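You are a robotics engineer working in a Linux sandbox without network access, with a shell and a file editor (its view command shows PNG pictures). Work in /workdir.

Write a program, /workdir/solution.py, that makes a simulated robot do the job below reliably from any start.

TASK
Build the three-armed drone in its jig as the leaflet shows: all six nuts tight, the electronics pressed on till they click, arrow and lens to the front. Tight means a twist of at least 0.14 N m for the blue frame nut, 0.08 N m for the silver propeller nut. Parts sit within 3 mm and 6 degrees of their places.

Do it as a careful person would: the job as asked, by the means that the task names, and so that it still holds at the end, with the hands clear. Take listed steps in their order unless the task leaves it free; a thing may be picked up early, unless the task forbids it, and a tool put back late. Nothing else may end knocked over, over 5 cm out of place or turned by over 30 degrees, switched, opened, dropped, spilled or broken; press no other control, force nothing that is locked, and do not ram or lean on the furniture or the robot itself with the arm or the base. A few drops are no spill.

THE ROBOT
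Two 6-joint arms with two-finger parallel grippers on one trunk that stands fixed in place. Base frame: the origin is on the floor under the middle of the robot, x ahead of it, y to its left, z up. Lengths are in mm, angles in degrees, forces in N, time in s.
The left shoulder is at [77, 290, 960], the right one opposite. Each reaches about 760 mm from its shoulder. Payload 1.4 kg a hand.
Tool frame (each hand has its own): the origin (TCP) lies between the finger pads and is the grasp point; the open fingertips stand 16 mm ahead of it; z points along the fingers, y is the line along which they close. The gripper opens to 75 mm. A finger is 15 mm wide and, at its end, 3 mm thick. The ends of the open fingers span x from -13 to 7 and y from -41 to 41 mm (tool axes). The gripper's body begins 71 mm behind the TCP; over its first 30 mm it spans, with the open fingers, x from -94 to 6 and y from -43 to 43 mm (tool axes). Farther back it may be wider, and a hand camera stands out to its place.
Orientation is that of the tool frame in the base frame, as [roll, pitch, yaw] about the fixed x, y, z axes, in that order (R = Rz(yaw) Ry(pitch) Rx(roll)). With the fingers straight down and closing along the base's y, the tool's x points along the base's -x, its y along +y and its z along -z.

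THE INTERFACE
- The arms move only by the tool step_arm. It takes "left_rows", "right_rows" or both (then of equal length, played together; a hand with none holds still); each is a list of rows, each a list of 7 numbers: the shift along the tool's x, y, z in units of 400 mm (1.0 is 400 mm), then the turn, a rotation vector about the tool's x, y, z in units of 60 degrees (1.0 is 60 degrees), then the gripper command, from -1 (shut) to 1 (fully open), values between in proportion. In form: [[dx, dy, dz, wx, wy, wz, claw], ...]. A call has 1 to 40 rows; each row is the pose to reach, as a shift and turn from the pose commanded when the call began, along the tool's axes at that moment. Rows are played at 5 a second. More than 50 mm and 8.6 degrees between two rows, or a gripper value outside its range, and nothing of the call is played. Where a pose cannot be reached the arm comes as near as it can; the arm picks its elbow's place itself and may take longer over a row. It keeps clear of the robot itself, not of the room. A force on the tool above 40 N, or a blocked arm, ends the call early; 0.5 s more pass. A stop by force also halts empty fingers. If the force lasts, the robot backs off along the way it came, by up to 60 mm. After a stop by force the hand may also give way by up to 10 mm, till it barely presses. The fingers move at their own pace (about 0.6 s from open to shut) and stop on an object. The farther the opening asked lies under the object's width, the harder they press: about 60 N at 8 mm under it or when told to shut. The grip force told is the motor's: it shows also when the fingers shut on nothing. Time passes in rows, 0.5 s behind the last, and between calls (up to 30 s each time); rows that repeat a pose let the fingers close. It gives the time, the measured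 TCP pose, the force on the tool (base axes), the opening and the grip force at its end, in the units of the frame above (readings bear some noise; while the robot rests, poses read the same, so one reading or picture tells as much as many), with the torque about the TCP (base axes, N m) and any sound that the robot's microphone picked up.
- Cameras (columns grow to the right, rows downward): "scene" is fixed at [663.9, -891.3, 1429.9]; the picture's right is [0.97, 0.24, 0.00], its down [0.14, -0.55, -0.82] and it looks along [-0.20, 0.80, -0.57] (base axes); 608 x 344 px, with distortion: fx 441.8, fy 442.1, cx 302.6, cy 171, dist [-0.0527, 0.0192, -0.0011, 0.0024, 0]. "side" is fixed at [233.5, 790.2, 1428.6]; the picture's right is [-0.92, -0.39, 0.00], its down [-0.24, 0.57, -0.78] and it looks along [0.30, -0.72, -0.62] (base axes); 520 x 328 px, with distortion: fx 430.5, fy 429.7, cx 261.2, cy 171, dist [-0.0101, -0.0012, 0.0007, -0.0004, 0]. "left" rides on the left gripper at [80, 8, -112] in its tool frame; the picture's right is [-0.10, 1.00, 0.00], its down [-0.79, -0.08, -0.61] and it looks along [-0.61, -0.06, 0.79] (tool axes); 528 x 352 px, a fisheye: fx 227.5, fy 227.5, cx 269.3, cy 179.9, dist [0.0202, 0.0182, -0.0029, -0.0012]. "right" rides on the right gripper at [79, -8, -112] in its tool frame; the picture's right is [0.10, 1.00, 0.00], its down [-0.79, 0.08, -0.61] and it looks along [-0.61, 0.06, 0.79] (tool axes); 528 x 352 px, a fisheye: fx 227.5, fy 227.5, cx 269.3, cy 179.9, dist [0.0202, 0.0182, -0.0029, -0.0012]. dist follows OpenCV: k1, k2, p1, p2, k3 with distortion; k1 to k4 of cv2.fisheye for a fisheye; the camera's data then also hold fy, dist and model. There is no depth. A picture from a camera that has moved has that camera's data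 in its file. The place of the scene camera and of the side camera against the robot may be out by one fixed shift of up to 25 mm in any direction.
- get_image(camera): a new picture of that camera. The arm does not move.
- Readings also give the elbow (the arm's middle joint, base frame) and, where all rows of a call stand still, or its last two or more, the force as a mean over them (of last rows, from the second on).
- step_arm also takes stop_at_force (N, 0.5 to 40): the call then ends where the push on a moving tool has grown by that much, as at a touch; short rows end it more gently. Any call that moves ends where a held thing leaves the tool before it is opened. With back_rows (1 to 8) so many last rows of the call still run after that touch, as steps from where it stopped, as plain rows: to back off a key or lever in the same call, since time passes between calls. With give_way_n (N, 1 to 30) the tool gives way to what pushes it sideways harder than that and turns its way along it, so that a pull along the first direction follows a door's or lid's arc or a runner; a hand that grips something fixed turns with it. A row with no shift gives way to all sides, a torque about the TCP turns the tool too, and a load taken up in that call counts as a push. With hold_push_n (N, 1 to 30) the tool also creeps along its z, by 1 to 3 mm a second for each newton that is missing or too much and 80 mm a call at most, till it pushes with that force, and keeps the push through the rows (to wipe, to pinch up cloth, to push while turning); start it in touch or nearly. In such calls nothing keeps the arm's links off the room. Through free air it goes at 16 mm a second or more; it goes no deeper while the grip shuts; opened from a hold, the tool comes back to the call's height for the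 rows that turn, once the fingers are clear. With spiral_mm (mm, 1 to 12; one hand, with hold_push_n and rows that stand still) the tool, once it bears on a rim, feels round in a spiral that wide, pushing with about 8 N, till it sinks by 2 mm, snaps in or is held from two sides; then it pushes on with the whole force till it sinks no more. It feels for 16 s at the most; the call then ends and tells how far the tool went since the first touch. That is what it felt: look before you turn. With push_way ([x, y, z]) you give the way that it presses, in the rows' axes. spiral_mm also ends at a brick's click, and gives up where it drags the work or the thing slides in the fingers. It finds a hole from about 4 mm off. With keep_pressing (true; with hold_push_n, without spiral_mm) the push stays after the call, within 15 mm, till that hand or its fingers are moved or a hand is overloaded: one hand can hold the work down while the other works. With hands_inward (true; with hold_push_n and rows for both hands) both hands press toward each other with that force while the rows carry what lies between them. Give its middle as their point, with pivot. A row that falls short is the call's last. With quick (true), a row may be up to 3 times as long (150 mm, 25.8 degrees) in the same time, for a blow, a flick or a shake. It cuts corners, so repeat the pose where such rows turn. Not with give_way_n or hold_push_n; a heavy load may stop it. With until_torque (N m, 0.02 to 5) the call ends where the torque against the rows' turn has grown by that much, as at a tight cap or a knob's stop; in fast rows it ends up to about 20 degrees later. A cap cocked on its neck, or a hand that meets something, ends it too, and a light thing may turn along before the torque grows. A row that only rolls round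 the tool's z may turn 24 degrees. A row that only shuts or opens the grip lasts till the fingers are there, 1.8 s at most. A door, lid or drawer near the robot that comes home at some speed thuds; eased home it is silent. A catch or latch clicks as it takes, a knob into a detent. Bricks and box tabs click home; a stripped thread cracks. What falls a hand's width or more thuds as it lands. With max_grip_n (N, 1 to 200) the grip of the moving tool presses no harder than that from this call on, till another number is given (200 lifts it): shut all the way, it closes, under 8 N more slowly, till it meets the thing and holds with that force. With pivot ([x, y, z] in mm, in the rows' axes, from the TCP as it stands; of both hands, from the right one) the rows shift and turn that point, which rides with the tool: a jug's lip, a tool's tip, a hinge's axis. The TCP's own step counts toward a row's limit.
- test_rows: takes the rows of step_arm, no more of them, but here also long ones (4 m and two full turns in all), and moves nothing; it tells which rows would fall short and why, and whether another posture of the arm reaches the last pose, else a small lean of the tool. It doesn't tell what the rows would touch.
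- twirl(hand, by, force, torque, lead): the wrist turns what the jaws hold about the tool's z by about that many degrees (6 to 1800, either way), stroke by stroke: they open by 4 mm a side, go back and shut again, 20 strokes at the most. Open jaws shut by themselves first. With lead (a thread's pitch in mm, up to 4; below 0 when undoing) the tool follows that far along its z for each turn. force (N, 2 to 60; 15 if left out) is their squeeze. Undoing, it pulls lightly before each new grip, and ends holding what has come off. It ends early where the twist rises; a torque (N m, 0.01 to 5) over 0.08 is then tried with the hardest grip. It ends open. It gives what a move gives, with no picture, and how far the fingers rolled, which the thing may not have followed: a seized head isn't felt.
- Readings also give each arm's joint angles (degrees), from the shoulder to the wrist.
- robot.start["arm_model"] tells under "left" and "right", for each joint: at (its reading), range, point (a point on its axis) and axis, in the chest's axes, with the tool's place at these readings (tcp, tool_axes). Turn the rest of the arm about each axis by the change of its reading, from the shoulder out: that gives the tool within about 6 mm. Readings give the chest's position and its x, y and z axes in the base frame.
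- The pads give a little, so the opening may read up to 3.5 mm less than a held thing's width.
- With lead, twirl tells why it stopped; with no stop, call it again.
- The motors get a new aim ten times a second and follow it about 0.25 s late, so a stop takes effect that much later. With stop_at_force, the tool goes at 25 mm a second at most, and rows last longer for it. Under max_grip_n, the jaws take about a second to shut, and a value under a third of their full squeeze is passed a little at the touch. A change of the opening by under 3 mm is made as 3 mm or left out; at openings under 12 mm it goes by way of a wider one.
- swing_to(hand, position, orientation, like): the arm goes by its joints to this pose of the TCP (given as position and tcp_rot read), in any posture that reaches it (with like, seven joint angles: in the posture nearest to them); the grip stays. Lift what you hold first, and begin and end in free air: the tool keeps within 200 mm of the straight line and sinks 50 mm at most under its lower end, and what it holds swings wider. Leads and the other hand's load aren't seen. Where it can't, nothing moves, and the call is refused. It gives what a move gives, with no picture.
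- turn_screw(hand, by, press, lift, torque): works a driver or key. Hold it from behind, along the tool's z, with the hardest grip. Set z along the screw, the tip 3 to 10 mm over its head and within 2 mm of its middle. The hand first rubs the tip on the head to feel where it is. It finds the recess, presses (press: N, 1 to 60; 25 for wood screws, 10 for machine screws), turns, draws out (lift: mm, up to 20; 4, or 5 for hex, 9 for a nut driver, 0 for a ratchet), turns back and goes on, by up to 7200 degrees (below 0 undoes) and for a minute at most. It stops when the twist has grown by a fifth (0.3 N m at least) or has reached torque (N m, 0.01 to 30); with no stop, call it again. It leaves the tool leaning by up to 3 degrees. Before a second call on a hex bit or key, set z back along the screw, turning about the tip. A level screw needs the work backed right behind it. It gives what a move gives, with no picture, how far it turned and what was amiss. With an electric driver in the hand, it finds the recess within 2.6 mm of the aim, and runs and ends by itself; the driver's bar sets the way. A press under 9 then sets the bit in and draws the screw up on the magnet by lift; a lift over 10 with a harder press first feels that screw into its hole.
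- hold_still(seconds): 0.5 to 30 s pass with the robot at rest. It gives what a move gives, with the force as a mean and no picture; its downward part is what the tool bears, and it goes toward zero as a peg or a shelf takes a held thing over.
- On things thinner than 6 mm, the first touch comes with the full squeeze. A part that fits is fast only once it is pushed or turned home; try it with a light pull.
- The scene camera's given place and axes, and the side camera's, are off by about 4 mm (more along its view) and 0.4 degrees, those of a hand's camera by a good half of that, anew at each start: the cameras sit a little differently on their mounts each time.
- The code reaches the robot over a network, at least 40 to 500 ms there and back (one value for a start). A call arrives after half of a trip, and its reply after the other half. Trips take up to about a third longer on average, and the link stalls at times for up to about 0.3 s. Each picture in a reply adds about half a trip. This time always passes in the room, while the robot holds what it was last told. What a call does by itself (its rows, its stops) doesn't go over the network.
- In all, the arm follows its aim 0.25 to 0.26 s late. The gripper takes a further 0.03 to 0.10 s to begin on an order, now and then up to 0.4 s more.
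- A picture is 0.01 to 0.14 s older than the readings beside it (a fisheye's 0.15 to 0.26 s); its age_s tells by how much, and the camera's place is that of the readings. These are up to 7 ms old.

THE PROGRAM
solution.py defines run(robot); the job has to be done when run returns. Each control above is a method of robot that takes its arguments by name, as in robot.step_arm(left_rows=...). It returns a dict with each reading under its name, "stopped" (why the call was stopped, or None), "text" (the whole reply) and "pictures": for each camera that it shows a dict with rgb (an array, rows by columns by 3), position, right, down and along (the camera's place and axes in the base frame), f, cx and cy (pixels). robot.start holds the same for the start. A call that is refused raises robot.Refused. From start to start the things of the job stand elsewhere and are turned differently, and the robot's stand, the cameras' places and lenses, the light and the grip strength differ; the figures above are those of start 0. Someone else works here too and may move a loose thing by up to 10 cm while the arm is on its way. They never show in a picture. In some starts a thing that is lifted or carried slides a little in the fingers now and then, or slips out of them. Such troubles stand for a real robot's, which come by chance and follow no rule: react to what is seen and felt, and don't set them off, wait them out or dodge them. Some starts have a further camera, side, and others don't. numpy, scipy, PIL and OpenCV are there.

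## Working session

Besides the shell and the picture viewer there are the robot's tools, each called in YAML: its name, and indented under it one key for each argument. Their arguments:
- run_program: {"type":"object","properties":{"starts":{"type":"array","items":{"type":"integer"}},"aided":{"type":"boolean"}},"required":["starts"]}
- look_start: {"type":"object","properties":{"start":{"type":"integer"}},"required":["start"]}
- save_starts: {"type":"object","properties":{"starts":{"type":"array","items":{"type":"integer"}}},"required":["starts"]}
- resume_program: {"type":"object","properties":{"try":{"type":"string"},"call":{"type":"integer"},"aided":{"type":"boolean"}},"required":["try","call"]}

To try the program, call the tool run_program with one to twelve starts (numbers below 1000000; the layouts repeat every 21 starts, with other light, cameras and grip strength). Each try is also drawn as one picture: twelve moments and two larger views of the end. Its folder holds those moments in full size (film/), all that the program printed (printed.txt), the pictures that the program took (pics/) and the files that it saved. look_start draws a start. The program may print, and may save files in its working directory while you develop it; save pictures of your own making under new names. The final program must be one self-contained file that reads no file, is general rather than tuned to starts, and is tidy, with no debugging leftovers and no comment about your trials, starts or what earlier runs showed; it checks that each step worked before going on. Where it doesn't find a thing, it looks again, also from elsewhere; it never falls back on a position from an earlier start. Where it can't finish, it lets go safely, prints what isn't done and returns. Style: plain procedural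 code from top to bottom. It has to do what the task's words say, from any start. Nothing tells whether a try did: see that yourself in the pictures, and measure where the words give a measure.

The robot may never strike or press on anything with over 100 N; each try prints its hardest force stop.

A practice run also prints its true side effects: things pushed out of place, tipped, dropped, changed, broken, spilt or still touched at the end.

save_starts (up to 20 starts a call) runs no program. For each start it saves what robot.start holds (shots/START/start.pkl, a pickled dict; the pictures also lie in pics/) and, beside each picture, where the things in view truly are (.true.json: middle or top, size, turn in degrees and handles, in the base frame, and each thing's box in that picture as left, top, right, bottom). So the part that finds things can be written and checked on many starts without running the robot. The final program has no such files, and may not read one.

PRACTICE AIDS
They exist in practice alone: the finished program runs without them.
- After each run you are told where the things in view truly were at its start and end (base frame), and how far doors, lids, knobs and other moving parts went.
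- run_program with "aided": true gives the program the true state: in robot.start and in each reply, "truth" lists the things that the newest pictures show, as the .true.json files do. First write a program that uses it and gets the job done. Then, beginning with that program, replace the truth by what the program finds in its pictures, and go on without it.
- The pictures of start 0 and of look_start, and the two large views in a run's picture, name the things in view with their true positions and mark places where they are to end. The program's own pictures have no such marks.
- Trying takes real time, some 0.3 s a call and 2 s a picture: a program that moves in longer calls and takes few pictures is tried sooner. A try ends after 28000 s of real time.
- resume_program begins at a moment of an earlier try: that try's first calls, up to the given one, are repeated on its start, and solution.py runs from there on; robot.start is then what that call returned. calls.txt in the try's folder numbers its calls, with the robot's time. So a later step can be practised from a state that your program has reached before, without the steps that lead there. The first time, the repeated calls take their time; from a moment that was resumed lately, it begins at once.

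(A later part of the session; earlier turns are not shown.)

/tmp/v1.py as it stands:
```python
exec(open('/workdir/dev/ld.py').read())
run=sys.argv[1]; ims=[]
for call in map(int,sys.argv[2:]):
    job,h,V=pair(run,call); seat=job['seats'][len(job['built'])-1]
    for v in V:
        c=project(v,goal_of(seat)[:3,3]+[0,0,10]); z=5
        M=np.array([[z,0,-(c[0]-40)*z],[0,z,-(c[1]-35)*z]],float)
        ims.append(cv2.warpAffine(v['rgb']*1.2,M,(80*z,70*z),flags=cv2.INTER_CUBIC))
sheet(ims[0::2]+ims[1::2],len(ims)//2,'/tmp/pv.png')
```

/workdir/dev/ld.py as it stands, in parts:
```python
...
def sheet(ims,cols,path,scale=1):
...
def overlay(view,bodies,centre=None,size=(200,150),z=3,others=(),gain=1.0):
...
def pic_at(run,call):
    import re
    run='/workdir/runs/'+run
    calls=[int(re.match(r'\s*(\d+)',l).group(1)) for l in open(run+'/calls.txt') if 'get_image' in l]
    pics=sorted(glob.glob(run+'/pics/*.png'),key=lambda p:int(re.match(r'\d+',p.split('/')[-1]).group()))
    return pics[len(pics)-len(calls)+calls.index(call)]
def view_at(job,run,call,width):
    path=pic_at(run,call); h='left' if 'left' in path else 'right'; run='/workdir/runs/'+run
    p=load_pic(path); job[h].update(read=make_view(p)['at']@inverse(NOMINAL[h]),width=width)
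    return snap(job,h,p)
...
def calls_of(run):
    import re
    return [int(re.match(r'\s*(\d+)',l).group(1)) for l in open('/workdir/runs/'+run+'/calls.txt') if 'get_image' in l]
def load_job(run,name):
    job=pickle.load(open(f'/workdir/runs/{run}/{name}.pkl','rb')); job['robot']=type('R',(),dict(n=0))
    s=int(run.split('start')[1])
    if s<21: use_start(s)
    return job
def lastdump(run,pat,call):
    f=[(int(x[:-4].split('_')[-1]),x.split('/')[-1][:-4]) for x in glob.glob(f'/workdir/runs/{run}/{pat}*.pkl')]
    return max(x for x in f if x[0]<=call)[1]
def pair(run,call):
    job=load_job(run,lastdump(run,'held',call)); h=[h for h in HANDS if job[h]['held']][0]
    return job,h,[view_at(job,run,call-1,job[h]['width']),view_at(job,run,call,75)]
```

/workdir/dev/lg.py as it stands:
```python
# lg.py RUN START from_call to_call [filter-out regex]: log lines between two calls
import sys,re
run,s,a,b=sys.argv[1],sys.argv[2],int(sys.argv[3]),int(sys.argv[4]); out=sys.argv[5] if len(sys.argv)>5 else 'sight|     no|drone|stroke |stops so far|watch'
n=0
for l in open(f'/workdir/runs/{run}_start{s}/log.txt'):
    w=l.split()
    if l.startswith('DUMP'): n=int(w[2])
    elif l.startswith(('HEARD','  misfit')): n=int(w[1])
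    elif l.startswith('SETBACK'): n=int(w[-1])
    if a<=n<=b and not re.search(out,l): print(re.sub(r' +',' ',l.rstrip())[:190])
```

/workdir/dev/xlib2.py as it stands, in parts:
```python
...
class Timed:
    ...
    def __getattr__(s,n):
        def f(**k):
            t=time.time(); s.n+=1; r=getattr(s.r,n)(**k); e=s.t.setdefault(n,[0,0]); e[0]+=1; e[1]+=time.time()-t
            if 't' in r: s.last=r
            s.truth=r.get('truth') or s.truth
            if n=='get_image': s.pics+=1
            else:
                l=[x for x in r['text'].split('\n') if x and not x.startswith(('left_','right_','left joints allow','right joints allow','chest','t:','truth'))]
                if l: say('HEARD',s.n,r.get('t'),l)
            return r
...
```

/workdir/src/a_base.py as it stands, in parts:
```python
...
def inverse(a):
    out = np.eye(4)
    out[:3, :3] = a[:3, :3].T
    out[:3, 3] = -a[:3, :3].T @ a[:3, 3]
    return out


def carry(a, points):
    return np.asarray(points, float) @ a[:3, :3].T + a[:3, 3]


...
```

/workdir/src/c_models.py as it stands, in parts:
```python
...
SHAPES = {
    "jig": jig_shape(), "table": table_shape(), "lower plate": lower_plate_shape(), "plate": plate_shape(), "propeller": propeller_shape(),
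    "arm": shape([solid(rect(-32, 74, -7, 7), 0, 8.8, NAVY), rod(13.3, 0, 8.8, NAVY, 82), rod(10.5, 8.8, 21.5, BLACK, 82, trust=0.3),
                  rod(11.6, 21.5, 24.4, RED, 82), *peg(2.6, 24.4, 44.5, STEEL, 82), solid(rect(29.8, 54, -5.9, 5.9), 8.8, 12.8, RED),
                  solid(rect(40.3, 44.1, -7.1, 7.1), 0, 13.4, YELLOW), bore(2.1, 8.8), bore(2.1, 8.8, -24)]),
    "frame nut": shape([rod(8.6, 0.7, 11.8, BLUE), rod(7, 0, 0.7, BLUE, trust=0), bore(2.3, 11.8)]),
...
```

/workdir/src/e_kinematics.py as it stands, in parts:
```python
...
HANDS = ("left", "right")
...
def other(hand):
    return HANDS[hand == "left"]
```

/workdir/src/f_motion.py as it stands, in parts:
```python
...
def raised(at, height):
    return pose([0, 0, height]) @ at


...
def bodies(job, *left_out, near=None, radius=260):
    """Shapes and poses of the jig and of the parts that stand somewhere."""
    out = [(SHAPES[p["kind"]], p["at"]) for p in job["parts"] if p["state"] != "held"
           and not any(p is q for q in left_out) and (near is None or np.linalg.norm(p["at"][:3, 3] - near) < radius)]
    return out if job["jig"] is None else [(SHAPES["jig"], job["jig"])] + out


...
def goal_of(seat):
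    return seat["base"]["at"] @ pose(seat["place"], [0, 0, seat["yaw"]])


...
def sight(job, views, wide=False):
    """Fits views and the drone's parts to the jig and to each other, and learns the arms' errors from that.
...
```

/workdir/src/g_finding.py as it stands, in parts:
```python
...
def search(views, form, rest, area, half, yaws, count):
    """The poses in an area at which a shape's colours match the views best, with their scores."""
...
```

View /tmp/pv.png

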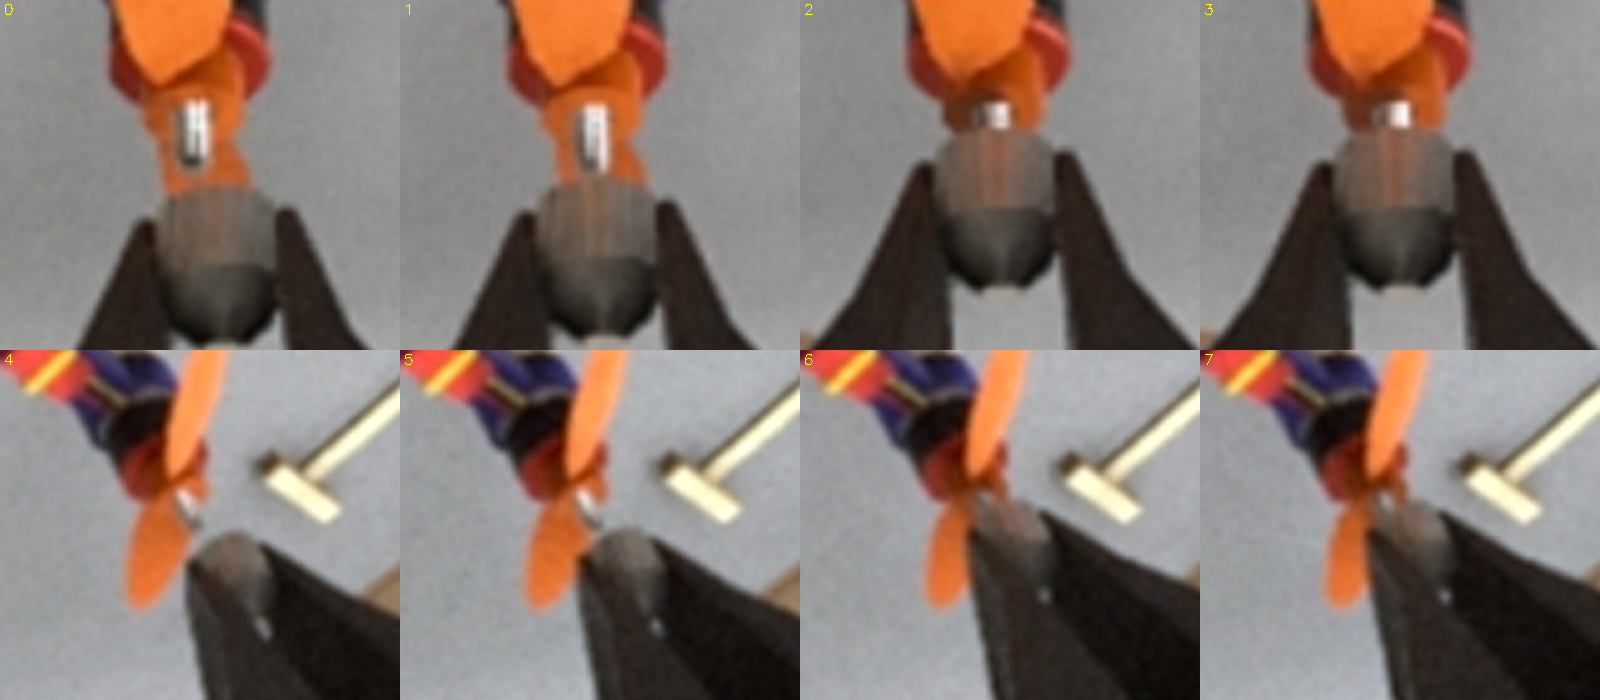

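```bash
cd /workdir; cat > /tmp/s1.py <<'EOF'
import re,glob,sys,numpy as np
kind=sys.argv[1]
def arr(s): return np.array(s.split(),float)
for d in sorted(glob.glob('/workdir/runs/039_start*'),key=lambda d:int(d.split('start')[1])):
    cur=None
    for l in open(d+'/log.txt'):
        if l.startswith('PLAN'):
            m=re.match(r'PLAN (.*) (left|right) (\S+) (True|False) (\(.*\))',l); cur=dict(g=m[5].replace(' ',''),h=m[2][0],d=[],m=[],drop=None,sl=0) if m[1]==kind and m[4]=='True' else None
        if cur is None: continue
        if l.startswith('  miss'): cur['drop']=l.split()[-2]
        if l.startswith('    slid'): cur['sl']+=1
        if l.startswith('    depth'): cur['d'].append(float(l.split()[3]))
        if l.startswith('  misfit'): m=re.findall(r'\[(.*?)\]',l); cur['m'].append(arr(m[0])); cur['n']=l.split()[1]
        if l.startswith(('CHECK','SETBACK')):
            if cur['m']: print(d.split('start')[1].rjust(2),cur['n'].rjust(4),cur['h'],cur['g'].ljust(15),'drop',cur['drop'].rjust(5),'n',len(cur['m']),'slid',cur['sl'],'cum',np.round(np.cumsum(cur['d'])[[0,1,-1]],1),'last',np.round(cur['m'][-1][:3],1),l[:32].rstrip().replace(kind,''))
            cur=None
EOF
python /tmp/s1.py "propeller nut"; python /tmp/s1.py "frame nut" | cut -c1-110
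```

```text
 0  927 l (0,0,28,5.5)    drop -0.19 n 5 slid 0 cum [2.1 3.7 5.3] last [-1.  -1.1 -1.9] CHECK  0.11 [-0.68
 0 1003 l (0,60,10,5.5)   drop -1.96 n 15 slid 4 cum [-3.2 -3.4 -0.4] last [-0.2  1.2 -0.6] CHECK  0.46 [ 0.56
 0 1089 r (0,0,20,5.5)    drop  1.01 n 11 slid 5 cum [-2.2 -1.7 -0.6] last [ 0.3  1.1 -0.5] CHECK  0.78 [ 0.29
 0 1210 l (0,330,48,7.5)  drop -0.62 n 16 slid 0 cum [ 1.2  3.1 17. ] last [-1.6  1.9  0.7] CHECK  0.24 [-1.01
 1 1028 l (0,60,0,5.5)    drop  0.21 n 22 slid 2 cum [-4.4 -4.1 -4.2] last [ 2.5 -0.5 -6.4] SETBACK the  does n
 1 1069 r (0,210,40,5.5)  drop  1.66 n 5 slid 0 cum [3.2 2.8 4.1] last [-1.3 -1.8 -0.4] CHECK  0.54 [-0.06
 1 1142 r (0,15,31,5.5)   drop  0.76 n 6 slid 0 cum [0.5 0.9 1.8] last [ 0.7 -0.8  0.5] CHECK  0.62 [ 0.43
 1 1270 l (0,315,50,7.5)  drop  0.65 n 5 slid 0 cum [-2.2 -2.6 -1.3] last [-0.3  0.6  0.4] CHECK  0.3 [-0.57 -
 4 1056 l (0,0,10,5.5)    drop -0.62 n 7 slid 1 cum [0.6 0.3 0.5] last [-1.6  1.   1.6] CHECK  0.66 [ 1.43
 4 1169 r (0,330,10,5.5)  drop  0.29 n 5 slid 2 cum [-0.4 -0.1 -0.1] last [-0.5 -0.2 -1.6] CHECK  0.22 [-0.35
 4 1274 r (0,0,10,5.5)    drop  0.48 n 22 slid 3 cum [ 0.4 -4.  -4.3] last [-1.7 -0.4 -5. ] SETBACK the  does n
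 4 1335 r (0,0,10,5.5)    drop -0.25 n 5 slid 2 cum [-0.1 -1.  -0.7] last [-1.  -2.3 -1.4] CHECK  0.2 [-0.33 -
 6 1250 l (0,225,-10,5.5) drop -1.17 n 4 slid 2 cum [-1.  -0.6 -0.6] last [-1.4 -0.9  0.2] CHECK  0.42 [-0.77
 6 1325 r (0,15,28,5.5)   drop   0.2 n 5 slid 1 cum [-1.2 -1.2 -1. ] last [ 0.9 -1.   0.5] CHECK  0.64 [ 0.37
 6 1417 r (0,30,50,7.5)   drop  1.67 n 9 slid 0 cum [3.5 4.  7.9] last [ 1.1 -0.8 -2.2] CHECK  0.17 [ 0.33
 6 1512 r (0,90,50,7.5)   drop -0.45 n 21 slid 1 cum [0.6 1.1 8.9] last [ 0.8 -0.4 -3.1] SETBACK the  does n
 6 1596 r (0,30,46,5.5)   drop  1.52 n 21 slid 1 cum [2.8 6.4 2.4] last [2.2 1.6 0.5] CHECK  0.49 [-1.
 9 1111 r (0,30,48,7.5)   drop  1.16 n 3 slid 1 cum [ 0.4 -0.7 -0.6] last [ 0.  -0.3  0.4] CHECK  0.73 [-1.48
 9 1252 r (0,15,28,5.5)   drop  0.33 n 21 slid 5 cum [-0.3 -0.   1.8] last [-0.2 -0.7 -3.2] SETBACK the  does n
 9 1336 r (0,225,20,5.5)  drop  0.52 n 19 slid 0 cum [ 0.9 -0.1 -0.5] last [ 0.8 -1.  -3.3] SETBACK the  does n
 9 1371 r (0,315,20,5.5)  drop   0.4 n 4 slid 0 cum [0.6 0.3 0.1] last [ 0.1 -0.5 -0.2] CHECK  0.57 [-0.02
 9 1804 l (0,15,50,7.5)   drop  1.74 n 6 slid 1 cum [-1.7 -1.6 -0.1] last [ 0.1  0.1 -2.2] CHECK  0.09 [ 0.18
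13  953 r (0,15,28,5.5)   drop  1.64 n 5 slid 0 cum [ 1.1 -0.2  1.3] last [-0.4  0.1 -0.4] CHECK  0.65 [-0.14
13 1055 r (0,330,0,7.5)   drop  0.27 n 9 slid 2 cum [ 0.7  1.2 -0.5] last [ 1.2 -0.  -1.8] CHECK  0.58 [-0.18
13 1183 r (0,60,50,7.5)   drop  2.28 n 21 slid 1 cum [-0.1 -0.6  8.1] last [ 1.4 -0.6 -3.6] SETBACK the  does n
13 1264 r (0,60,50,7.5)   drop  1.49 n 20 slid 1 cum [0.4 0.9 1.8] last [ 0.6 -0.5 -3.6] SETBACK the  does n
13 1313 r (0,45,37,5.5)   drop  1.39 n 10 slid 1 cum [1.5 2.  5.4] last [-1.6 -1.1 -1.3] CHECK  0.39 [-0.68
14 1006 l (0,330,20,5.5)  drop -3.29 n 7 slid 1 cum [0.1 2.  4.2] last [-0.2  0.1 -2.4] CHECK  0.16 [-0.57
14 1078 r (0,45,48,7.5)   drop -1.19 n 9 slid 0 cum [0.5 0.8 0.8] last [-1.4 -1.8 -0. ] CHECK  0.58 [ 0.15
14 1183 r (0,15,50,7.5)   drop  1.19 n 16 slid 0 cum [ 0.5  1.1 -1.4] last [-0.1 -0.2  0.2] CHECK  0.73 [ 0.36
 0  263 l (0,0,10,5.5)    drop  0.53 n 6 slid 0 cum [-1.4 -1.5 -1.3] last [ 0.4 -0.1 -0.4] CHECK  0.78 [-0.31 
 0  367 l (0,0,20,5.5)    drop  0.83 n 17 slid 0 cum [-1.5 -1.7 -1.6] last [ 0.9 -0.4 -0.1] CHECK  0.83 [-0.27
 0  442 l (0,15,28,5.5)   drop  1.31 n 5 slid 0 cum [ 0.1 -0.1 -0.1] last [ 0.4 -0.4 -0. ] CHECK  0.74 [ 0.08 
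 1  238 l (0,0,10,5.5)    drop  1.31 n 4 slid 0 cum [-1.2 -1.3 -1. ] last [-0.3  0.1  0.2] CHECK  0.89 [-0.45 
 1  310 l (0,0,20,5.5)    drop  2.04 n 5 slid 0 cum [-1.9 -2.2 -1.6] last [ 0.5 -0.7  0. ] CHECK  0.78 [ 0.28 
 1  447 l (0,0,28,5.5)    drop  1.46 n 23 slid 0 cum [2.2 2.  1.6] last [ 1.1 -0.8 -5.6] SETBACK the  does not
 1  484 l (0,0,28,5.5)    drop  1.15 n 6 slid 0 cum [-0.3 -0.  -0.1] last [-0.5  0.3  0.3] CHECK  0.78 [ 0.2  
 2  233 l (0,0,10,5.5)    drop  0.96 n 5 slid 0 cum [-0.5 -0.8 -0.9] last [-0.3  0.3 -0.2] CHECK  0.94 [-0.12 
 2  307 l (0,0,20,5.5)    drop  0.18 n 7 slid 1 cum [-4.5 -4.5 -4.6] last [ 1.  -0.4 -0.1] CHECK  0.84 [ 0.15 
 2  384 l (0,30,28,5.5)   drop  0.69 n 6 slid 0 cum [-0.9 -1.3 -1. ] last [ 0.6 -1.  -0.3] CHECK  0.8 [ 0.21 -
 4  379 l (0,0,20,5.5)    drop  1.58 n 5 slid 0 cum [-1.7 -1.2 -1.5] last [-0.6  0.7  0.3] CHECK  0.69 [-0.21 
 4  472 r (0,60,0,7.5)    drop -0.36 n 7 slid 1 cum [-0.4 -0.4 -0.3] last [ 0.1 -0.4  0.3] CHECK  0.79 [ 0.41 
 4  544 l (0,0,48,2.5)    drop -0.38 n 6 slid 4 cum [-0.8 -0.5 -0.3] last [ 0.9 -0.7 -1.6] CHECK  0.8 [-0.17 -
 5  357 l (0,0,10,5.5)    drop  0.89 n 5 slid 0 cum [-0.4 -0.4  0.4] last [-0.4  0.8 -0. ] CHECK  0.79 [ 0.18 
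 5  443 l (0,0,20,5.5)    drop  0.07 n 11 slid 0 cum [-1.3 -1.2 -1. ] last [ 0.4 -0.4  0.2] CHECK  0.82 [ 0.11
 5  526 l (0,0,28,5.5)    drop -0.03 n 5 slid 0 cum [0.4 0.5 0.7] last [-0.2  0.1  0.2] CHECK  0.82 [-0.21  0.
 6  232 l (0,0,10,5.5)    drop  0.77 n 4 slid 0 cum [-2.1 -1.7 -1.5] last [ 0.   0.2 -0.2] CHECK  0.89 [ 0.2  
 6  301 l (0,0,20,5.5)    drop  1.49 n 6 slid 0 cum [-2.5 -2.5 -2.6] last [ 0.9 -0.4 -0. ] CHECK  0.87 [-0.15 
 6  384 l (0,270,50,7.5)  drop  1.15 n 6 slid 1 cum [-1.3 -1.4 -1.9] last [-1.2  0.   0.8] CHECK  0.76 [-0.66 
 8  284 l (0,180,10,5.5)  drop -0.23 n 7 slid 1 cum [-1.2 -1.3 -1.4] last [ 0.4  0.9 -0.7] CHECK  0.78 [ 0.56 
 8  365 l (0,0,0,7.5)     drop -4.27 n 3 slid 1 cum [2.6 2.6 1.9] last [ 0.5 -0.   0.2] CHECK  0.83 [ 0.08 -0.
 9  214 l (0,0,20,5.5)    drop   1.7 n 4 slid 0 cum [-1.7 -2.1 -2.1] last [ 1.   0.2 -0.2] CHECK  0.86 [ 0.27 
 9  285 r (0,0,10,5.5)    drop -0.82 n 4 slid 0 cum [ 0.4 -0.2 -0. ] last [-0.2 -0.3 -0.2] CHECK  0.85 [-1.04 
 9  364 r (0,0,28,5.5)    drop  0.94 n 4 slid 0 cum [0.1 0.  0.2] last [ 0.5 -0.   0.2] CHECK  0.77 [-0.7  -0.
13  283 r (0,15,10,5.5)   drop  0.17 n 6 slid 0 cum [-1.2 -0.9 -0.6] last [-0.  -0.   0.1] CHECK  0.93 [ 0.1  
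13  351 r (0,15,0,7.5)    drop -0.24 n 5 slid 0 cum [-2.  -2.4 -1.9] last [ 0.5 -0.8 -0.4] CHECK  0.78 [-0.02 
13  433 r (0,0,20,5.5)    drop  1.19 n 9 slid 0 cum [-1.3 -1.4 -1.5] last [ 0.8  0.4 -0.2] CHECK  0.76 [-0.11 
14  249 l (0,0,10,5.5)    drop  1.02 n 5 slid 0 cum [-1.4 -0.3 -0.6] last [-0.4  0.2 -0.1] CHECK  0.79 [ 0.46 
14  316 r (0,0,0,7.5)     drop -0.67 n 5 slid 0 cum [0.5 0.4 0.4] last [ 0.6  0.  -0.1] CHECK  0.76 [ 0.75  0.
14  456 l (0,0,28,5.5)    drop  0.17 n 6 slid 0 cum [-1.8 -1.6 -1. ] last [ 0.  -0.1  0.3] CHECK  0.82 [-0.27 
17  337 l (0,0,20,5.5)    drop  0.83 n 9 slid 0 cum [-0.7 -0.9 -0.2] last [ 0.3 -0.2  0.2] CHECK  0.8 [ 0.02 -
17  416 l (0,0,20,5.5)    drop   1.2 n 8 slid 0 cum [-0.6 -1.3 -1.6] last [ 0.6 -0.4 -0.1] CHECK  0.85 [ 0.05 
17  494 l (0,45,31,5.5)   drop   1.9 n 5 slid 0 cum [2.5 1.3 0.1] last [ 0.  -0.2 -0.1] CHECK  0.79 [-0.46 -0.
```

```bash
cd /workdir; python dev/lg.py 039 9 1275 1336 'sight|     no|drone|stroke |stops so far|watch|held|depth' | cut -c1-150; python /tmp/v1.py 039_start9 1288 1312 1336 1371
```

```text
 misfit 1280 [ -0.67 -2.52 -10.39 -0.33 0.55 0. ] F [-0.4 -0.7 -0.3] lag [-0.47 1.17 3.86] at [ 2.99 -123.82 80.57]
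 misfit 1283 [-0.29 0.76 -9.06 -0.12 -0.08 0. ] F [0.8 0.3 0.7] lag [0.24 1.16 3.43] at [ 2.59 -127.11 79.37]
 misfit 1286 [-1.93 -0.21 -3.29 -0.27 0.18 0. ] F [ 0.6 -0.7 2.8] lag [0.97 1.55 6.51] at [ 4.35 -126.15 73.49]
 misfit 1289 [-0.42 0.69 -3.1 -0.05 -0.09 0. ] F [-1.1 0.4 2.1] lag [0.41 0.77 6.62] at [ 2.76 -127.03 73.37]
 misfit 1292 [-0.37 -0.46 -3.2 0.01 -0.19 0. ] F [-0.9 0.5 3. ] lag [0.45 1.23 6.49] at [ 2.72 -125.88 73.41]
 misfit 1295 [ 0.25 -0.09 -3.03 0.22 -0.37 -0. ] F [-0.2 0.7 3.4] lag [0.83 1.31 6.59] at [ 2.12 -126.11 73.34]
 misfit 1298 [-0.07 0.34 -3.26 0.28 -0.1 -0. ] F [-0.2 -0.3 2. ] lag [0.95 1.39 6.47] at [ 2.57 -126.6 73.56]
 misfit 1301 [-0.78 -0.31 -3.32 0.48 -0.22 -0. ] F [0.8 0.7 2.2] lag [0.96 1.07 6.45] at [ 3.15 -125.97 73.57]
 misfit 1304 [ 0.52 2.09 -3.38 0.63 -0.29 -0. ] F [ 0. -0.3 2.6] lag [1.13 0.65 6.35] at [ 2. -128.32 73.52]
 misfit 1307 [ 0.3 -1.53 -3.12 0.65 -0.14 -0. ] F [0. 0.5 1.3] lag [1.21 1.44 5.94] at [ 2.26 -124.7 73.24]
 misfit 1312 [ 0.7 -0.2 -8.97 -0.16 -0.12 0. ] F [-0.2 0. -0.1] lag [-0.02 0.99 1.92] at [ 2.16 -125.89 79.15]
 misfit 1315 [-0.78 0.26 -3.76 -0.12 0.34 -0. ] F [0.3 0.3 2.8] lag [0.54 0.86 4.78] at [ 3.55 -126.19 73.97]
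 misfit 1318 [ 0.39 -0.61 -3.75 -0.02 0.08 0. ] F [-0.2 0.7 0.6] lag [0.45 1.09 4.49] at [ 2.41 -125.4 73.74]
 misfit 1321 [-1.08 -0.55 -3.9 -0.02 0.16 0. ] F [-1.3 0.2 1.2] lag [0.92 0.87 4.9 ] at [ 3.95 -125.48 73.96]
 misfit 1324 [ 0.8 0.81 -3.82 -0.02 -0.01 0. ] F [0.4 0.7 2.4] lag [0.64 0.85 4.89] at [ 1.9 -126.88 73.89]
 misfit 1327 [-0.1 0.24 -3.92 0.01 0.07 -0. ] F [0.4 0.3 3.2] lag [0.8 1.29 4.86] at [ 2.86 -126.22 74.06]
 misfit 1330 [-0.37 -1.31 -3.16 0.16 -0.46 -0. ] F [0.2 0.4 0.9] lag [0.62 1.1 3.63] at [ 3.2 -124.78 73.12]
 misfit 1333 [ 0.22 1.69 -4.42 0.17 -0.23 -0. ] F [ 0.6 -0.3 2. ] lag [0.89 0.8 4.94] at [ 2.57 -127.74 74.41]
 misfit 1336 [ 0.82 -1.02 -3.28 0.06 -0.08 -0. ] F [-0.5 0.5 0.5] lag [0.43 1.13 4.08] at [ 1.9 -124.94 73.34]
SETBACK the propeller nut does not go onto its seat 1336Traceback (most recent call last):
  File "/tmp/v1.py", line 4, in <module>
    job,h,V=pair(run,call); seat=job['seats'][len(job['built'])-1]
            ~~~~^^^^^^^^^^
  File "<string>", line 87, in pair
  File "<string>", line 63, in view_at
  File "<string>", line 61, in pic_at
ValueError: 1288 is not in list
```

```bash
cd /workdir; cat > /tmp/v2.py <<'EOF'
exec(open('/workdir/dev/ld.py').read())
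import re
run=sys.argv[1]; ims=[]
M={}
for l in open(f'/workdir/runs/{run}/log.txt'):
    if l.startswith('  misfit'): m=re.findall(r'\[(.*?)\]',l); M[int(l.split()[1])]=np.array(m[-1].split(),float)
for call in map(int,sys.argv[2:]):
    job,h,V=pair(run,call); seat=job['seats'][len(job['built'])-1]; part=job[h]['held']
    sight(job,V)
    at=V[0]['tool']@part['grip']; print(call,'pick-up estimate',carry(inverse(job['jig']),at[:3,3]),'logged',M[call],'goal',carry(inverse(job['jig']),raised(goal_of(seat),seat['rest'])[:3,3]))
    at[:3,3]=carry(job['jig'],M[call])
    V[1]['near']=V[1]['near']+V[0]['near']
    for v in V: ims.append(overlay(v,[(SHAPES[part['kind']],at)]+bodies(job,near=at[:3,3],radius=100)[1:],goal_of(seat)[:3,3]+[0,0,10],(66,60),6,gain=1.3))
sheet(ims[0::2]+ims[1::2],len(ims)//2,'/tmp/pv.png')
EOF
python /tmp/v2.py 039_start9 1283 1298 1327 1371 | grep -v sight
```

```text
Traceback (most recent call last):
  File "/tmp/v2.py", line 8, in <module>
    job,h,V=pair(run,call); seat=job['seats'][len(job['built'])-1]; part=job[h]['held']
            ~~~~^^^^^^^^^^
  File "<string>", line 87, in pair
  File "<string>", line 63, in view_at
  File "<string>", line 61, in pic_at
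ValueError: 1282 is not in list
```

View /tmp/pv.png

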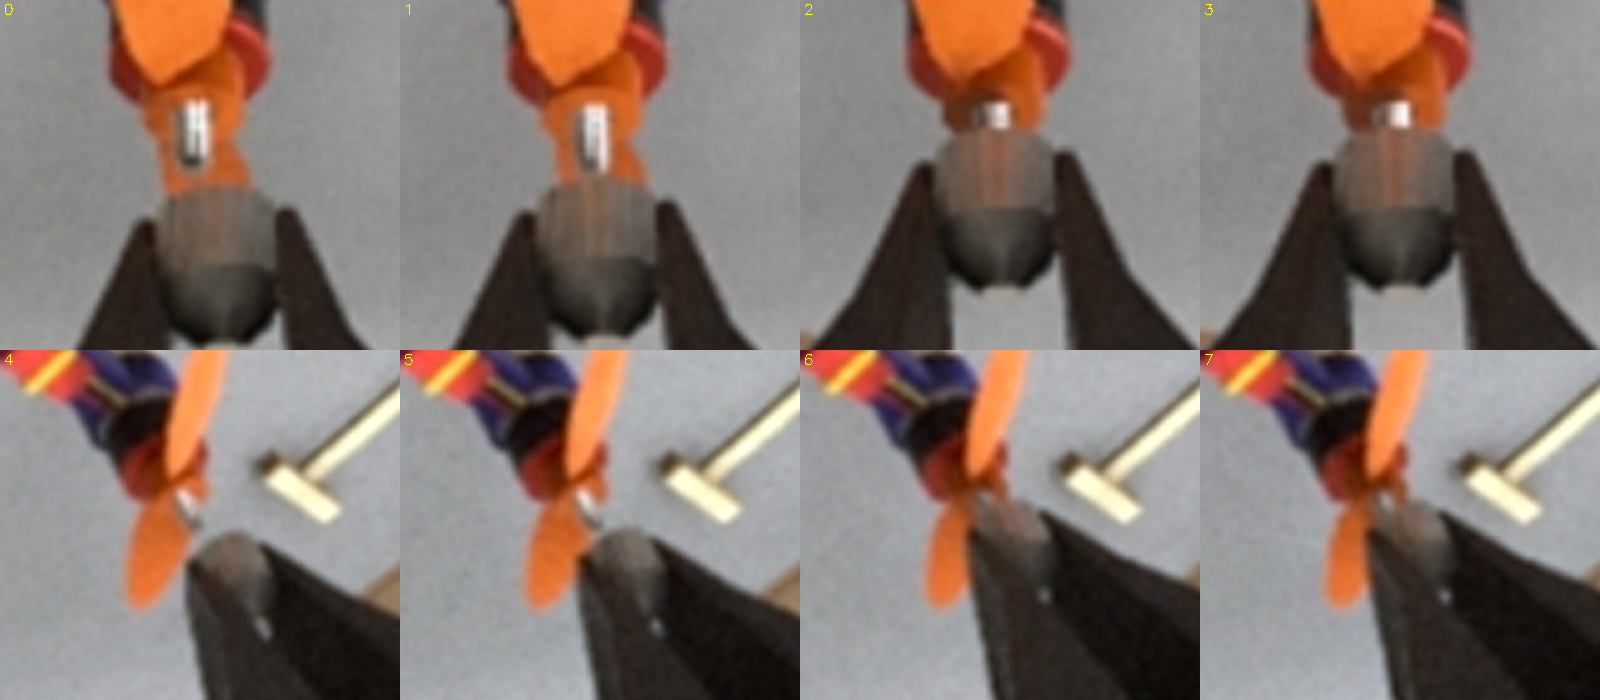

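```bash
cd /workdir; sed -i 's/t=time.time(); s.n+=1; r=getattr(s.r,n)(\*\*k); e=/t=time.time(); r=getattr(s.r,n)(**k); s.n+=1; e=/' dev/xlib2.py; cat >> dev/ld.py <<'EOF'
def shift_of(run,call):
    """my call count minus calls.txt's (run 039 counted refused calls)"""
    T=[(int(l.split()[0]),float(l.split()[1])) for l in open(f'/workdir/runs/{run}/calls.txt') if l.split()[0].isdigit()]
    best=0
    for l in open(f'/workdir/runs/{run}/log.txt'):
        w=l.split()
        if l.startswith('DUMP held') and int(w[2])<=call:
            n,t=int(w[2]),float(w[4]); best=n-min(T,key=lambda e:abs(e[1]-t-0.5)+0.001*abs(e[0]-n))[0]
    return best
def pair(run,call):
    job=load_job(run,lastdump(run,'held',call)); h=[h for h in HANDS if job[h]['held']][0]; C=calls_of(run)
    call=next(c for c in range(call,call-8,-1) if c in C and c-1 in C and h in pic_at(run,c-1) and other(h) in pic_at(run,c)) if not shift_of(run,call) else min((c for c in C if c-1 in C),key=lambda c:abs(c-call+shift_of(run,call)) if abs(c-call)<12 else 99)
    return job,h,[view_at(job,run,call-1,job[h]['width']),view_at(job,run,call,75)]
EOF
python /tmp/v2.py 039_start9 1283 1298 1327 1371 | grep -v sight
```

```text
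1283 pick-up estimate [   2.3  -126.84   79.62] logged [   2.59 -127.11   79.37] goal [   2.28 -126.36   70.27]
1298 pick-up estimate [   0.96 -126.1    74.38] logged [   2.57 -126.6    73.56] goal [   2.36 -126.23   70.39]
1327 pick-up estimate [   2.04 -125.03   74.31] logged [   2.86 -126.22   74.06] goal [   2.61 -126.1    70.04]
1371 pick-up estimate [   2.42 -126.57   70.49] logged [   2.08 -126.     70.38] goal [   2.23 -126.43   70.03]
```

View /tmp/pv.png

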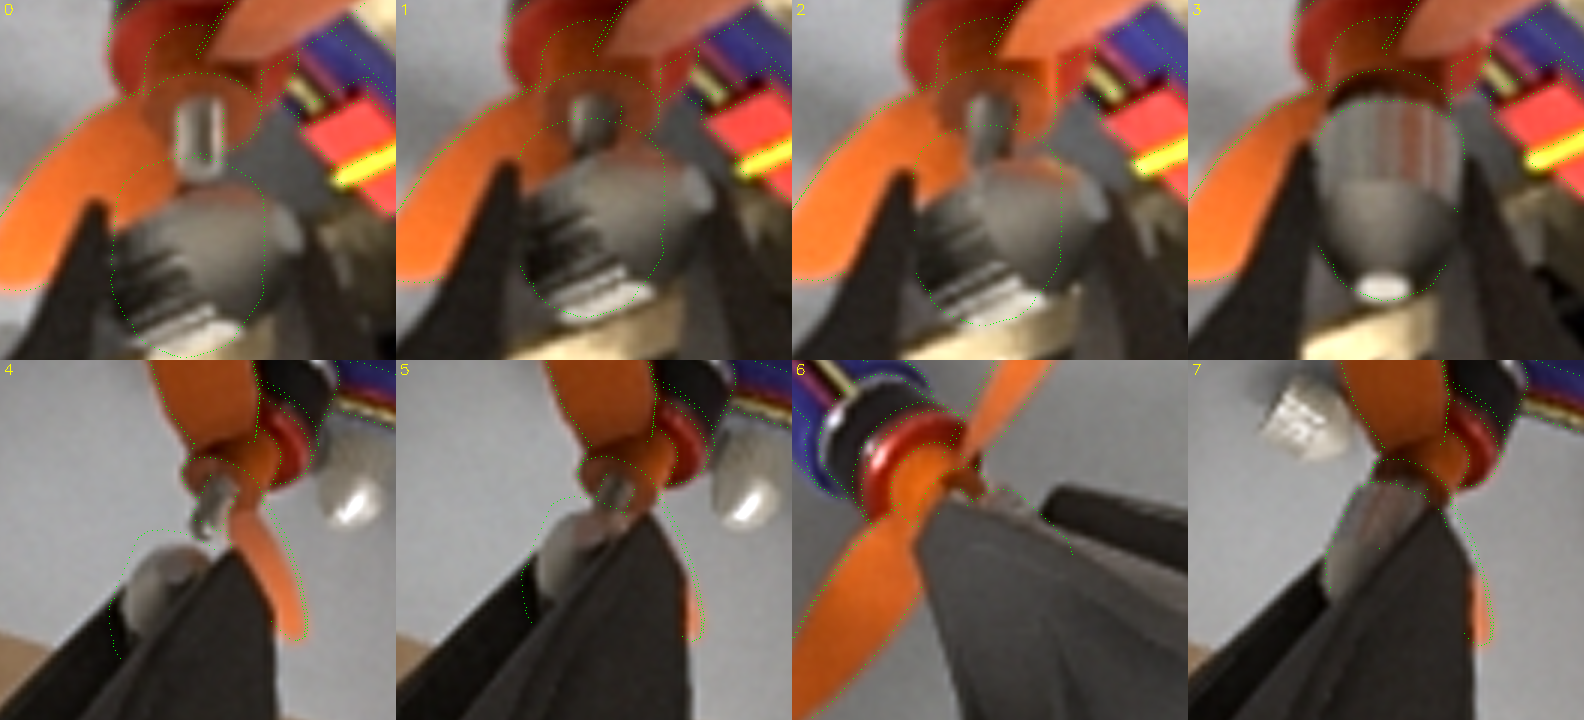

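```bash
cd /workdir; for s in 0 1 2 4 5 6 8 9 13 14 17; do echo "== $s"; python - $s <<'EOF'
import sys,re
n=0;last=''
for l in open(f'/workdir/runs/039_start{sys.argv[1]}/log.txt'):
    w=l.split()
    if l.startswith('DUMP'): n=int(w[2])
    elif l.startswith(('HEARD','  misfit')): n=int(w[1])
    elif l.startswith('SETBACK'): n=int(w[-1])
    if l.startswith('take'): last=l
    elif 'TRUTH' in l and last and 'propeller nut' in last:
        m=re.match(r'take (.*) (left|right) (\(.*\)) (\S+) \[(.*?)\]',last); print(' ',n,m[1][14:],m[3].replace(' ',''),'share',m[4],'moved',re.sub(' +',' ',m[5])[:18],'|',re.sub(' +',' ',l[9:]).split(']')[0][:45],re.search(r"'tilt': (\S+),",l)[1]); last=''
EOF
done 2>&1 | cut -c1-170
```

```text
== 0
  0  (0,0,20,5.5) share 0.94 moved -0. -0.1 0.36 -0.0 | silver propeller nut [ 59.48 -123.01 8.  0
  900  (0,0,28,5.5) share 0.81 moved  0.34 0.52 0.46 0. | silver propeller nut [-62.52 74.61 8.  0
  939  (0,315,10,5.5) share 0.1 moved 0. 0. 0. 0. 0. 0. | orange propeller [ 3.74 125.28 61.  0
  943  (0,60,10,5.5) share 0.93 moved -0.06 0.72 -0.51 0 | silver propeller nut [-78.38 102.69 8.  0
  1046  (0,0,20,5.5) share 0.83 moved -0.19 -0.98 -0.53  | silver propeller nut [ 91.28 -163.17 8.  0
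  1150  (0,330,48,7.5) share 0.84 moved  2.21 -0.7 -1.16 - | silver propeller nut [202.47 71.27 8.  0
== 1
  0  (0,45,52,5.5) share 0.76 moved  2.06 -0.11 -0.56  | silver propeller nut [192.27 -19.75 8.  0
  946  (0,60,0,5.5) share 0.83 moved  0.35 0.19 -0.15 0 | silver propeller nut [-98.85 58.84 8.  0
  1042  (0,210,40,5.5) share 0.78 moved -1.4 -0.22 0.22 0. | silver propeller nut [ 132.41 -124.83 8.  0
  1112  (0,15,31,5.5) share 0.83 moved  0.16 -0.08 0.39 - | silver propeller nut [104.35 -81.87 8.  0
  1224  tipped by (0, 90, 0) (0,180,54,2.5) share 0.9 moved  1.19 -1.96 -0.93  | silver propeller nut [-96.87 79.84 7.  90
  1243  (0,315,50,7.5) share 0.93 moved  2.23 -0.96 0.07 - | silver propeller nut [-55.26 354.9 8.  0
== 2
  0  (0,270,31,5.5) share 0.89 moved -0.79 -0.61 1.18 - | silver propeller nut [109.53 -49.82 8.  0
== 4
  0  (0,0,28,5.5) share 0.86 moved  0.07 0.44 -0.04 - | silver propeller nut [124.4 -53.12 8.  0
  1021  (0,0,10,5.5) share 0.8 moved  0.49 -1.14 -0.09  | silver propeller nut [-79.51 72.42 8.  0
  1144  (0,330,10,5.5) share 0.55 moved  0.68 -0.56 0.37 0 | silver propeller nut [ 67.65 -88.53 8.  0
  1181  (0,135,10,5.5) share 0.5 moved  5.6 4.57 0.08 0.0 | orange propeller [ 2.91 -124.99 61.  0
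  1194  (0,0,10,5.5) share 0.86 moved  0.2 0.44 -0.46 0. | silver propeller nut [ 64.34 -184.55 8.  0
  1289  tipped by (0, 90, 0) (0,180,54,2.5) share 0.7 moved -0.02 -0.27 -1.06  | silver propeller nut [ 72.42 -195.49 7.  90
  1310  (0,0,10,5.5) share 0.75 moved  0.83 -1.39 -0.39  | silver propeller nut [ -57.83 -300.43 8.  0
  1347  (0,135,10,5.5) share 0.62 moved  4.87 6.14 -0.2 0. | orange propeller [ 1.91 -125. 61.  0
== 5
  0  (0,315,50,5.5) share 0.91 moved -0.3 -0.48 -0.12 - | silver propeller nut [184.78 25.83 8.  0
== 6
  0  (0,0,20,5.5) share 0.96 moved  0.13 -1.01 0.12 - | silver propeller nut [ 49.12 -92.75 8.  0
  1224  (0,225,-10,5.5) share 0.75 moved -0.62 0.54 -0.42 0 | silver propeller nut [-119.31 -7.61 8.  0
  1298  (0,15,28,5.5) share 0.79 moved -0.28 -0.38 -0.06  | silver propeller nut [ 116.4 -146.4 8.  0
  1379  (0,30,50,7.5) share 0.81 moved -0.38 -0.55 -0.14  | silver propeller nut [ 147.22 -111.25 8.  0
  1428  (0,315,46,7.5) share 0.12 moved 0. 0. 0. 0. 0. 0. | orange propeller [145.67 -3.25 61.  0
  1431  (0,90,50,7.5) share 0.88 moved -0.5 2.25 -0.94 0. | silver propeller nut [ 95.2 -107.51 8.  0
  1512  (0,30,46,5.5) share 0.79 moved -1.69 -1.03 0.91 - | silver propeller nut [114.15 -98.42 8.  0
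== 8
  91  (0,255,20,5.5) share 0.96 moved  0.73 -0.47 -1. -0 | silver propeller nut [ 63.31 -125.13 8.  0
== 9
  1092  (0,30,48,7.5) share 0.81 moved -0.68 0.98 -0.37 - | silver propeller nut [ 144.74 -105.79 8.  0
  1158  (0,0,20,5.5) share 0.0 moved 0. 0. 0. 0. 0. 0. | silver propeller nut [ 76.74 -115.81 8.  0
  1164  (0,15,28,5.5) share 0.9 moved  0.19 0.38 -0.8 0. | silver propeller nut [ 112.75 -143.8 8.  0
  1267  (0,225,20,5.5) share 0.58 moved -0.99 0.03 0.06 0. | silver propeller nut [ 102.76 -162.8 7.  90
  1349  (0,315,20,5.5) share 1.0 moved  0.63 -5.78 0.06 - | silver propeller nut [ 76.74 -115.81 8.  0
  1481  tipped by (0, 90, 0) (0,0,31,7.5) share 0.69 moved -0.95 -0.93 0.3 -0 | silver propeller nut [ 80.76 -170.81 7.  90
  1502  tipped by (0, 90, 0) (0,0,31,7.5) share 0.75 moved -1.04 0.16 0.67 -0 | silver propeller nut [-117.31 13.11 7.  90
  1524  tipped by (0, 90, 0) (0,180,0,7.5) share 1.0 moved  0.24 -1.33 -0.03  | silver propeller nut [-109.3 8.11 7.  90
  1543  tipped by (0, 90, 0) (0,180,-10,7.5) share 0.79 moved  0.59 -1. 0.32 -0. | silver propeller nut [-120.31 14.11 7.  90
  1562  tipped by (0, 90, 0) (0,180,-10,7.5) share 0.89 moved  0.18 0.1 -0.34 -0 | silver propeller nut [-119.31 14.11 7.  90
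  1581  tipped by (0, 90, 0) (0,180,-10,7.5) share 0.85 moved  0.64 -0.19 0.37 - | silver propeller nut [-120.31 14.11 7.  90
  1600  tipped by (0, 90, 0) (0,180,0,7.5) share 0.76 moved  1.43 -1.08 0.05 - | silver propeller nut [-119.31 15.11 7.  90
  1621  tipped by (0, 90, 0) (0,180,0,7.5) share 0.72 moved  0.45 -0.32 0.04 0 | silver propeller nut [-119.31 16.11 7.  90
  1642  tipped by (0, 90, 0) (0,180,-10,7.5) share 0.78 moved  0.14 -0.83 0.3 -0 | silver propeller nut [-120.31 16.11 7.  90
  1662  (0,30,50,7.5) share 0.65 moved  0.09 -0.02 -0.7 - | silver propeller nut [-120.31 15.11 7.  90
  1680  tipped by (0, 90, 0) (0,180,0,7.5) share 0.83 moved  1.21 -0.78 -0.09  | silver propeller nut [-123.31 19.11 7.  90
  1701  tipped by (0, 90, 0) (0,180,0,7.5) share 0.84 moved  0.76 -0.69 0. -0. | silver propeller nut [-121.31 16.11 7.  90
  1720  tipped by (0, 90, 0) (0,180,0,7.5) share 0.68 moved  0.39 0.48 -0.15 - | silver propeller nut [-121.31 16.11 7.  90
  1739  tipped by (0, 90, 0) (0,180,0,7.5) share 0.75 moved  1.32 -1.32 0.17 0 | silver propeller nut [-120.31 16.11 7.  90
  1758  tipped by (0, 90, 0) (0,180,-10,7.5) share 0.79 moved  0.71 0.28 0.71 -0 | silver propeller nut [-119.31 16.11 7.  90
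  1774  (0,15,50,7.5) share 0.48 moved -0.11 -1.66 0.53 - | silver propeller nut [-119.31 17.11 7.  90
  1817  (0,45,46,7.5) share 0.0 moved 0. 0. 0. 0. 0. 0. | orange propeller [146.7 -5.79 61.  0
  1848  tipped by (0, 90, 0) (0,180,54,2.5) share 0.61 moved -1.06 3.28 0.61 -0 | silver propeller nut [ 89.64 152.19 7.  90
  1894  (0,180,50,7.5) share 0.42 moved -1. -3.47 1.16 0.0 | silver propeller nut [-76.38 194.13 8.  180
== 13
  0  (0,15,37,5.5) share 0.94 moved -1.12 -0.38 1.07 0 | silver propeller nut [173.53 -47.9 8.  0
  928  (0,15,28,5.5) share 0.89 moved  0.5 0.56 0.15 -0. | silver propeller nut [ 113.94 -187.07 8.  0
  1018  (0,330,0,7.5) share 0.56 moved -0.5 0.52 -0.26 -0 | silver propeller nut [ 17.98 -200.35 8.  0
  1108  (0,60,50,7.5) share 0.86 moved -0.89 -0.3 0.99 0. | silver propeller nut [136.58 -65.01 8.  0
  1192  (0,60,50,7.5) share 0.89 moved -0.66 -0.43 0.79 0 | silver propeller nut [137.59 -66.01 8.  0
  1273  (0,45,37,5.5) share 0.89 moved -0.16 0.34 0.53 0. | silver propeller nut [139.59 -68. 8.  0
== 14
  0  (0,120,0,5.5) share 0.83 moved -1.04 1.25 -0.41 0 | silver propeller nut [ 59.64 -128.79 8.  0
  971  (0,330,20,5.5) share 0.77 moved  1.67 -0.95 -0.2 - | silver propeller nut [ -81.39 -123.56 8.  0
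  1017  (0,270,10,5.5) share 0.31 moved -4.32 10.57 -0.39  | orange propeller [ 2.25 125.9 61.  0
  1019  (0,315,10,5.5) share 0.34 moved -0.19 3.32 0.01 0. | orange propeller [ 2.25 125.9 61.  0
  1027  (0,45,48,7.5) share 0.67 moved  1.43 1.27 -0.69 0 | silver propeller nut [179.41 -86.13 8.  0
  1121  (0,15,50,7.5) share 0.68 moved -0.3 -0.41 0.34 -0 | silver propeller nut [ 170.64 -128.18 8.  0
  1355  (0,60,43,5.5) share 0.31 moved  1.14 -0.53 -0.15  | orange propeller [ 2.25 125.9 61.  0
  1380  (0,60,43,5.5) share 0.35 moved  0.28 2.35 0.11 0. | orange propeller [ 2.25 125.9 61.  0
== 17
  0  (0,15,34,5.5) share 0.85 moved -0.3 -0.72 0.58 -0 | silver propeller nut [ 61.32 -92.3 8.  0
  0  (0,0,50,5.5) share 0.83 moved -0.67 -0.43 0.63 - | silver propeller nut [118.32 -66.3 8.  0
  0  (0,0,10,5.5) share 0.67 moved  0.56 -0.27 -0.27  | silver propeller nut [ -14.67 -164.31 8.  0
```

```bash
cd /workdir; python dev/lg.py 039 9 1164 1256 'sight|     no|drone|stroke |stops so far|watch|held' | cut -c1-130 | awk '/depth/{printf "%s ", $0; next}{print}' | sed 's/F \[.*//'; python /tmp/v2.py 039_start9 1179 1188 1203 1252 | grep -v sight
```

```text
take propeller nut right (0, 15, 28, 5.5) 0.9 [ 0.19 0.38 -0.8 0.05 -0.02 0.2 ] [ 589.34 -168.56 741.33]
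 TRUTH silver propeller nut [ 112.75 -143.8 8. ] [16.0, 16.0, 19.0] -74.98 {'tilt': 0, 'foot_top_z': [742.0, 761.0]}
 miss [-5.53 1.74 -2.14] 0.7 None 0.98
 miss [-2.61 1.98 0.94] 0.64 0.52 0.97
 miss [-0.93 2.28 0.94] 0.69 0.5 0.93
 miss [0.27 1.08 0.88] 0.71 0.33 0.93
 width 14.8 [-0.93 0.95 -0.51 -0.42 0.44 0.01]
 slid [-1.52 0.24 -0.81 -0.01 0.07 0.01] 0.35
 slid [-1.67 1.57 -0.96 -7.74 2.44 14.72] 0.61
 depth 0.42 25.0 -0.33  misfit 1181 [ -3.93 -0.15 -10.35 -8.93 -10.41 -0. ] 
 depth 0.44 24.0 0.29  misfit 1185 [ -0.64 -2.92 -15.24 -3.44 -4.76 0. ] 
 depth 0.37 25.0 -0.28  misfit 1189 [ -0.05 -2.7 -14.86 -3.53 -4.67 0. ] 
 slid [ 1.15 0.78 0.34 0.02 -0.17 -0. ] 0.42
 depth 0.34 25.0 0.12  misfit 1193 [ 1.05 -2.68 -13.71 -3.67 -4.47 0. ] 
 depth 0.36 24.0 -0.03  misfit 1197 [ 0.88 -2.44 -13.7 -3.75 -4.45 0. ] 
 depth 0.36 25.0 0.16  misfit 1201 [ 0.91 -2.54 -13.69 -3.79 -4.45 0.01] 
 depth 0.36 25.0 -0.06  misfit 1205 [ 0.88 -2.6 -13.78 -3.79 -4.46 0. ] 
 depth 0.39 25.0 0.19  misfit 1209 [ 0.1 -2.02 -13.94 -3.49 -4.33 -0. ] 
 depth 0.41 24.0 0.09  misfit 1213 [ 0. -2.14 -13.87 -3.53 -4.35 -0.01] 
 depth 0.37 24.0 0.06  misfit 1216 [-2.13 5.56 -9.18 -2.29 -2. -0. ] 
 slid [ 0.05 0.67 0.07 3.04 2.39 -0.32] 0.59
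 depth 0.42 25.0 -0.47  misfit 1220 [ 2.68 4.38 -9.91 1.52 -2.51 -0. ] 
 slid [ 1.28 -0.45 1.14 -0.02 -0.19 0.01] 0.48
 depth 0.28 29.0 -0.84  misfit 1225 [-0.37 0.76 -8.55 -0.2 -0.14 0. ] 
 depth 0.2 27.0 0.76  misfit 1228 [-0.03 -2.32 -3.38 -0.36 0.67 -0. ] 
 depth 0.2 26.0 1.76  misfit 1231 [-0.85 -1.73 -2.61 -0.37 0.76 -0. ] 
 depth 0.21 27.0 0.14  misfit 1234 [-1.27 -2.31 -2.73 -0.45 1.04 0. ] 
 depth 0.29 26.0 -1.0  misfit 1237 [ 0.81 0.94 -3.45 -0.08 0.81 -0. ] 
 depth 0.26 28.0 0.23  misfit 1240 [ 0.5 1.06 -3.37 -0.23 0.87 0. ] 
 depth 0.29 27.0 0.28  misfit 1243 [ 0.39 -0.25 -3.07 -0.26 0.73 -0. ] 
 depth 0.24 25.0 0.54  misfit 1246 [-1.19 -2.09 -3.01 -0.42 0.88 0. ] 
 depth 0.27 27.0 0.16  misfit 1249 [ 1.01 0.15 -2.91 -0.44 1.13 -0. ] 
 depth 0.3 26.0 -0.01  misfit 1252 [-0.17 -0.72 -3.24 -0.25 0.91 0. ] 
SETBACK the propeller nut does not go onto its seat 1252Traceback (most recent call last):
  File "/tmp/v2.py", line 8, in <module>
    job,h,V=pair(run,call); seat=job['seats'][len(job['built'])-1]; part=job[h]['held']
            ~~~~^^^^^^^^^^
  File "<string>", line 99, in pair
StopIteration
```

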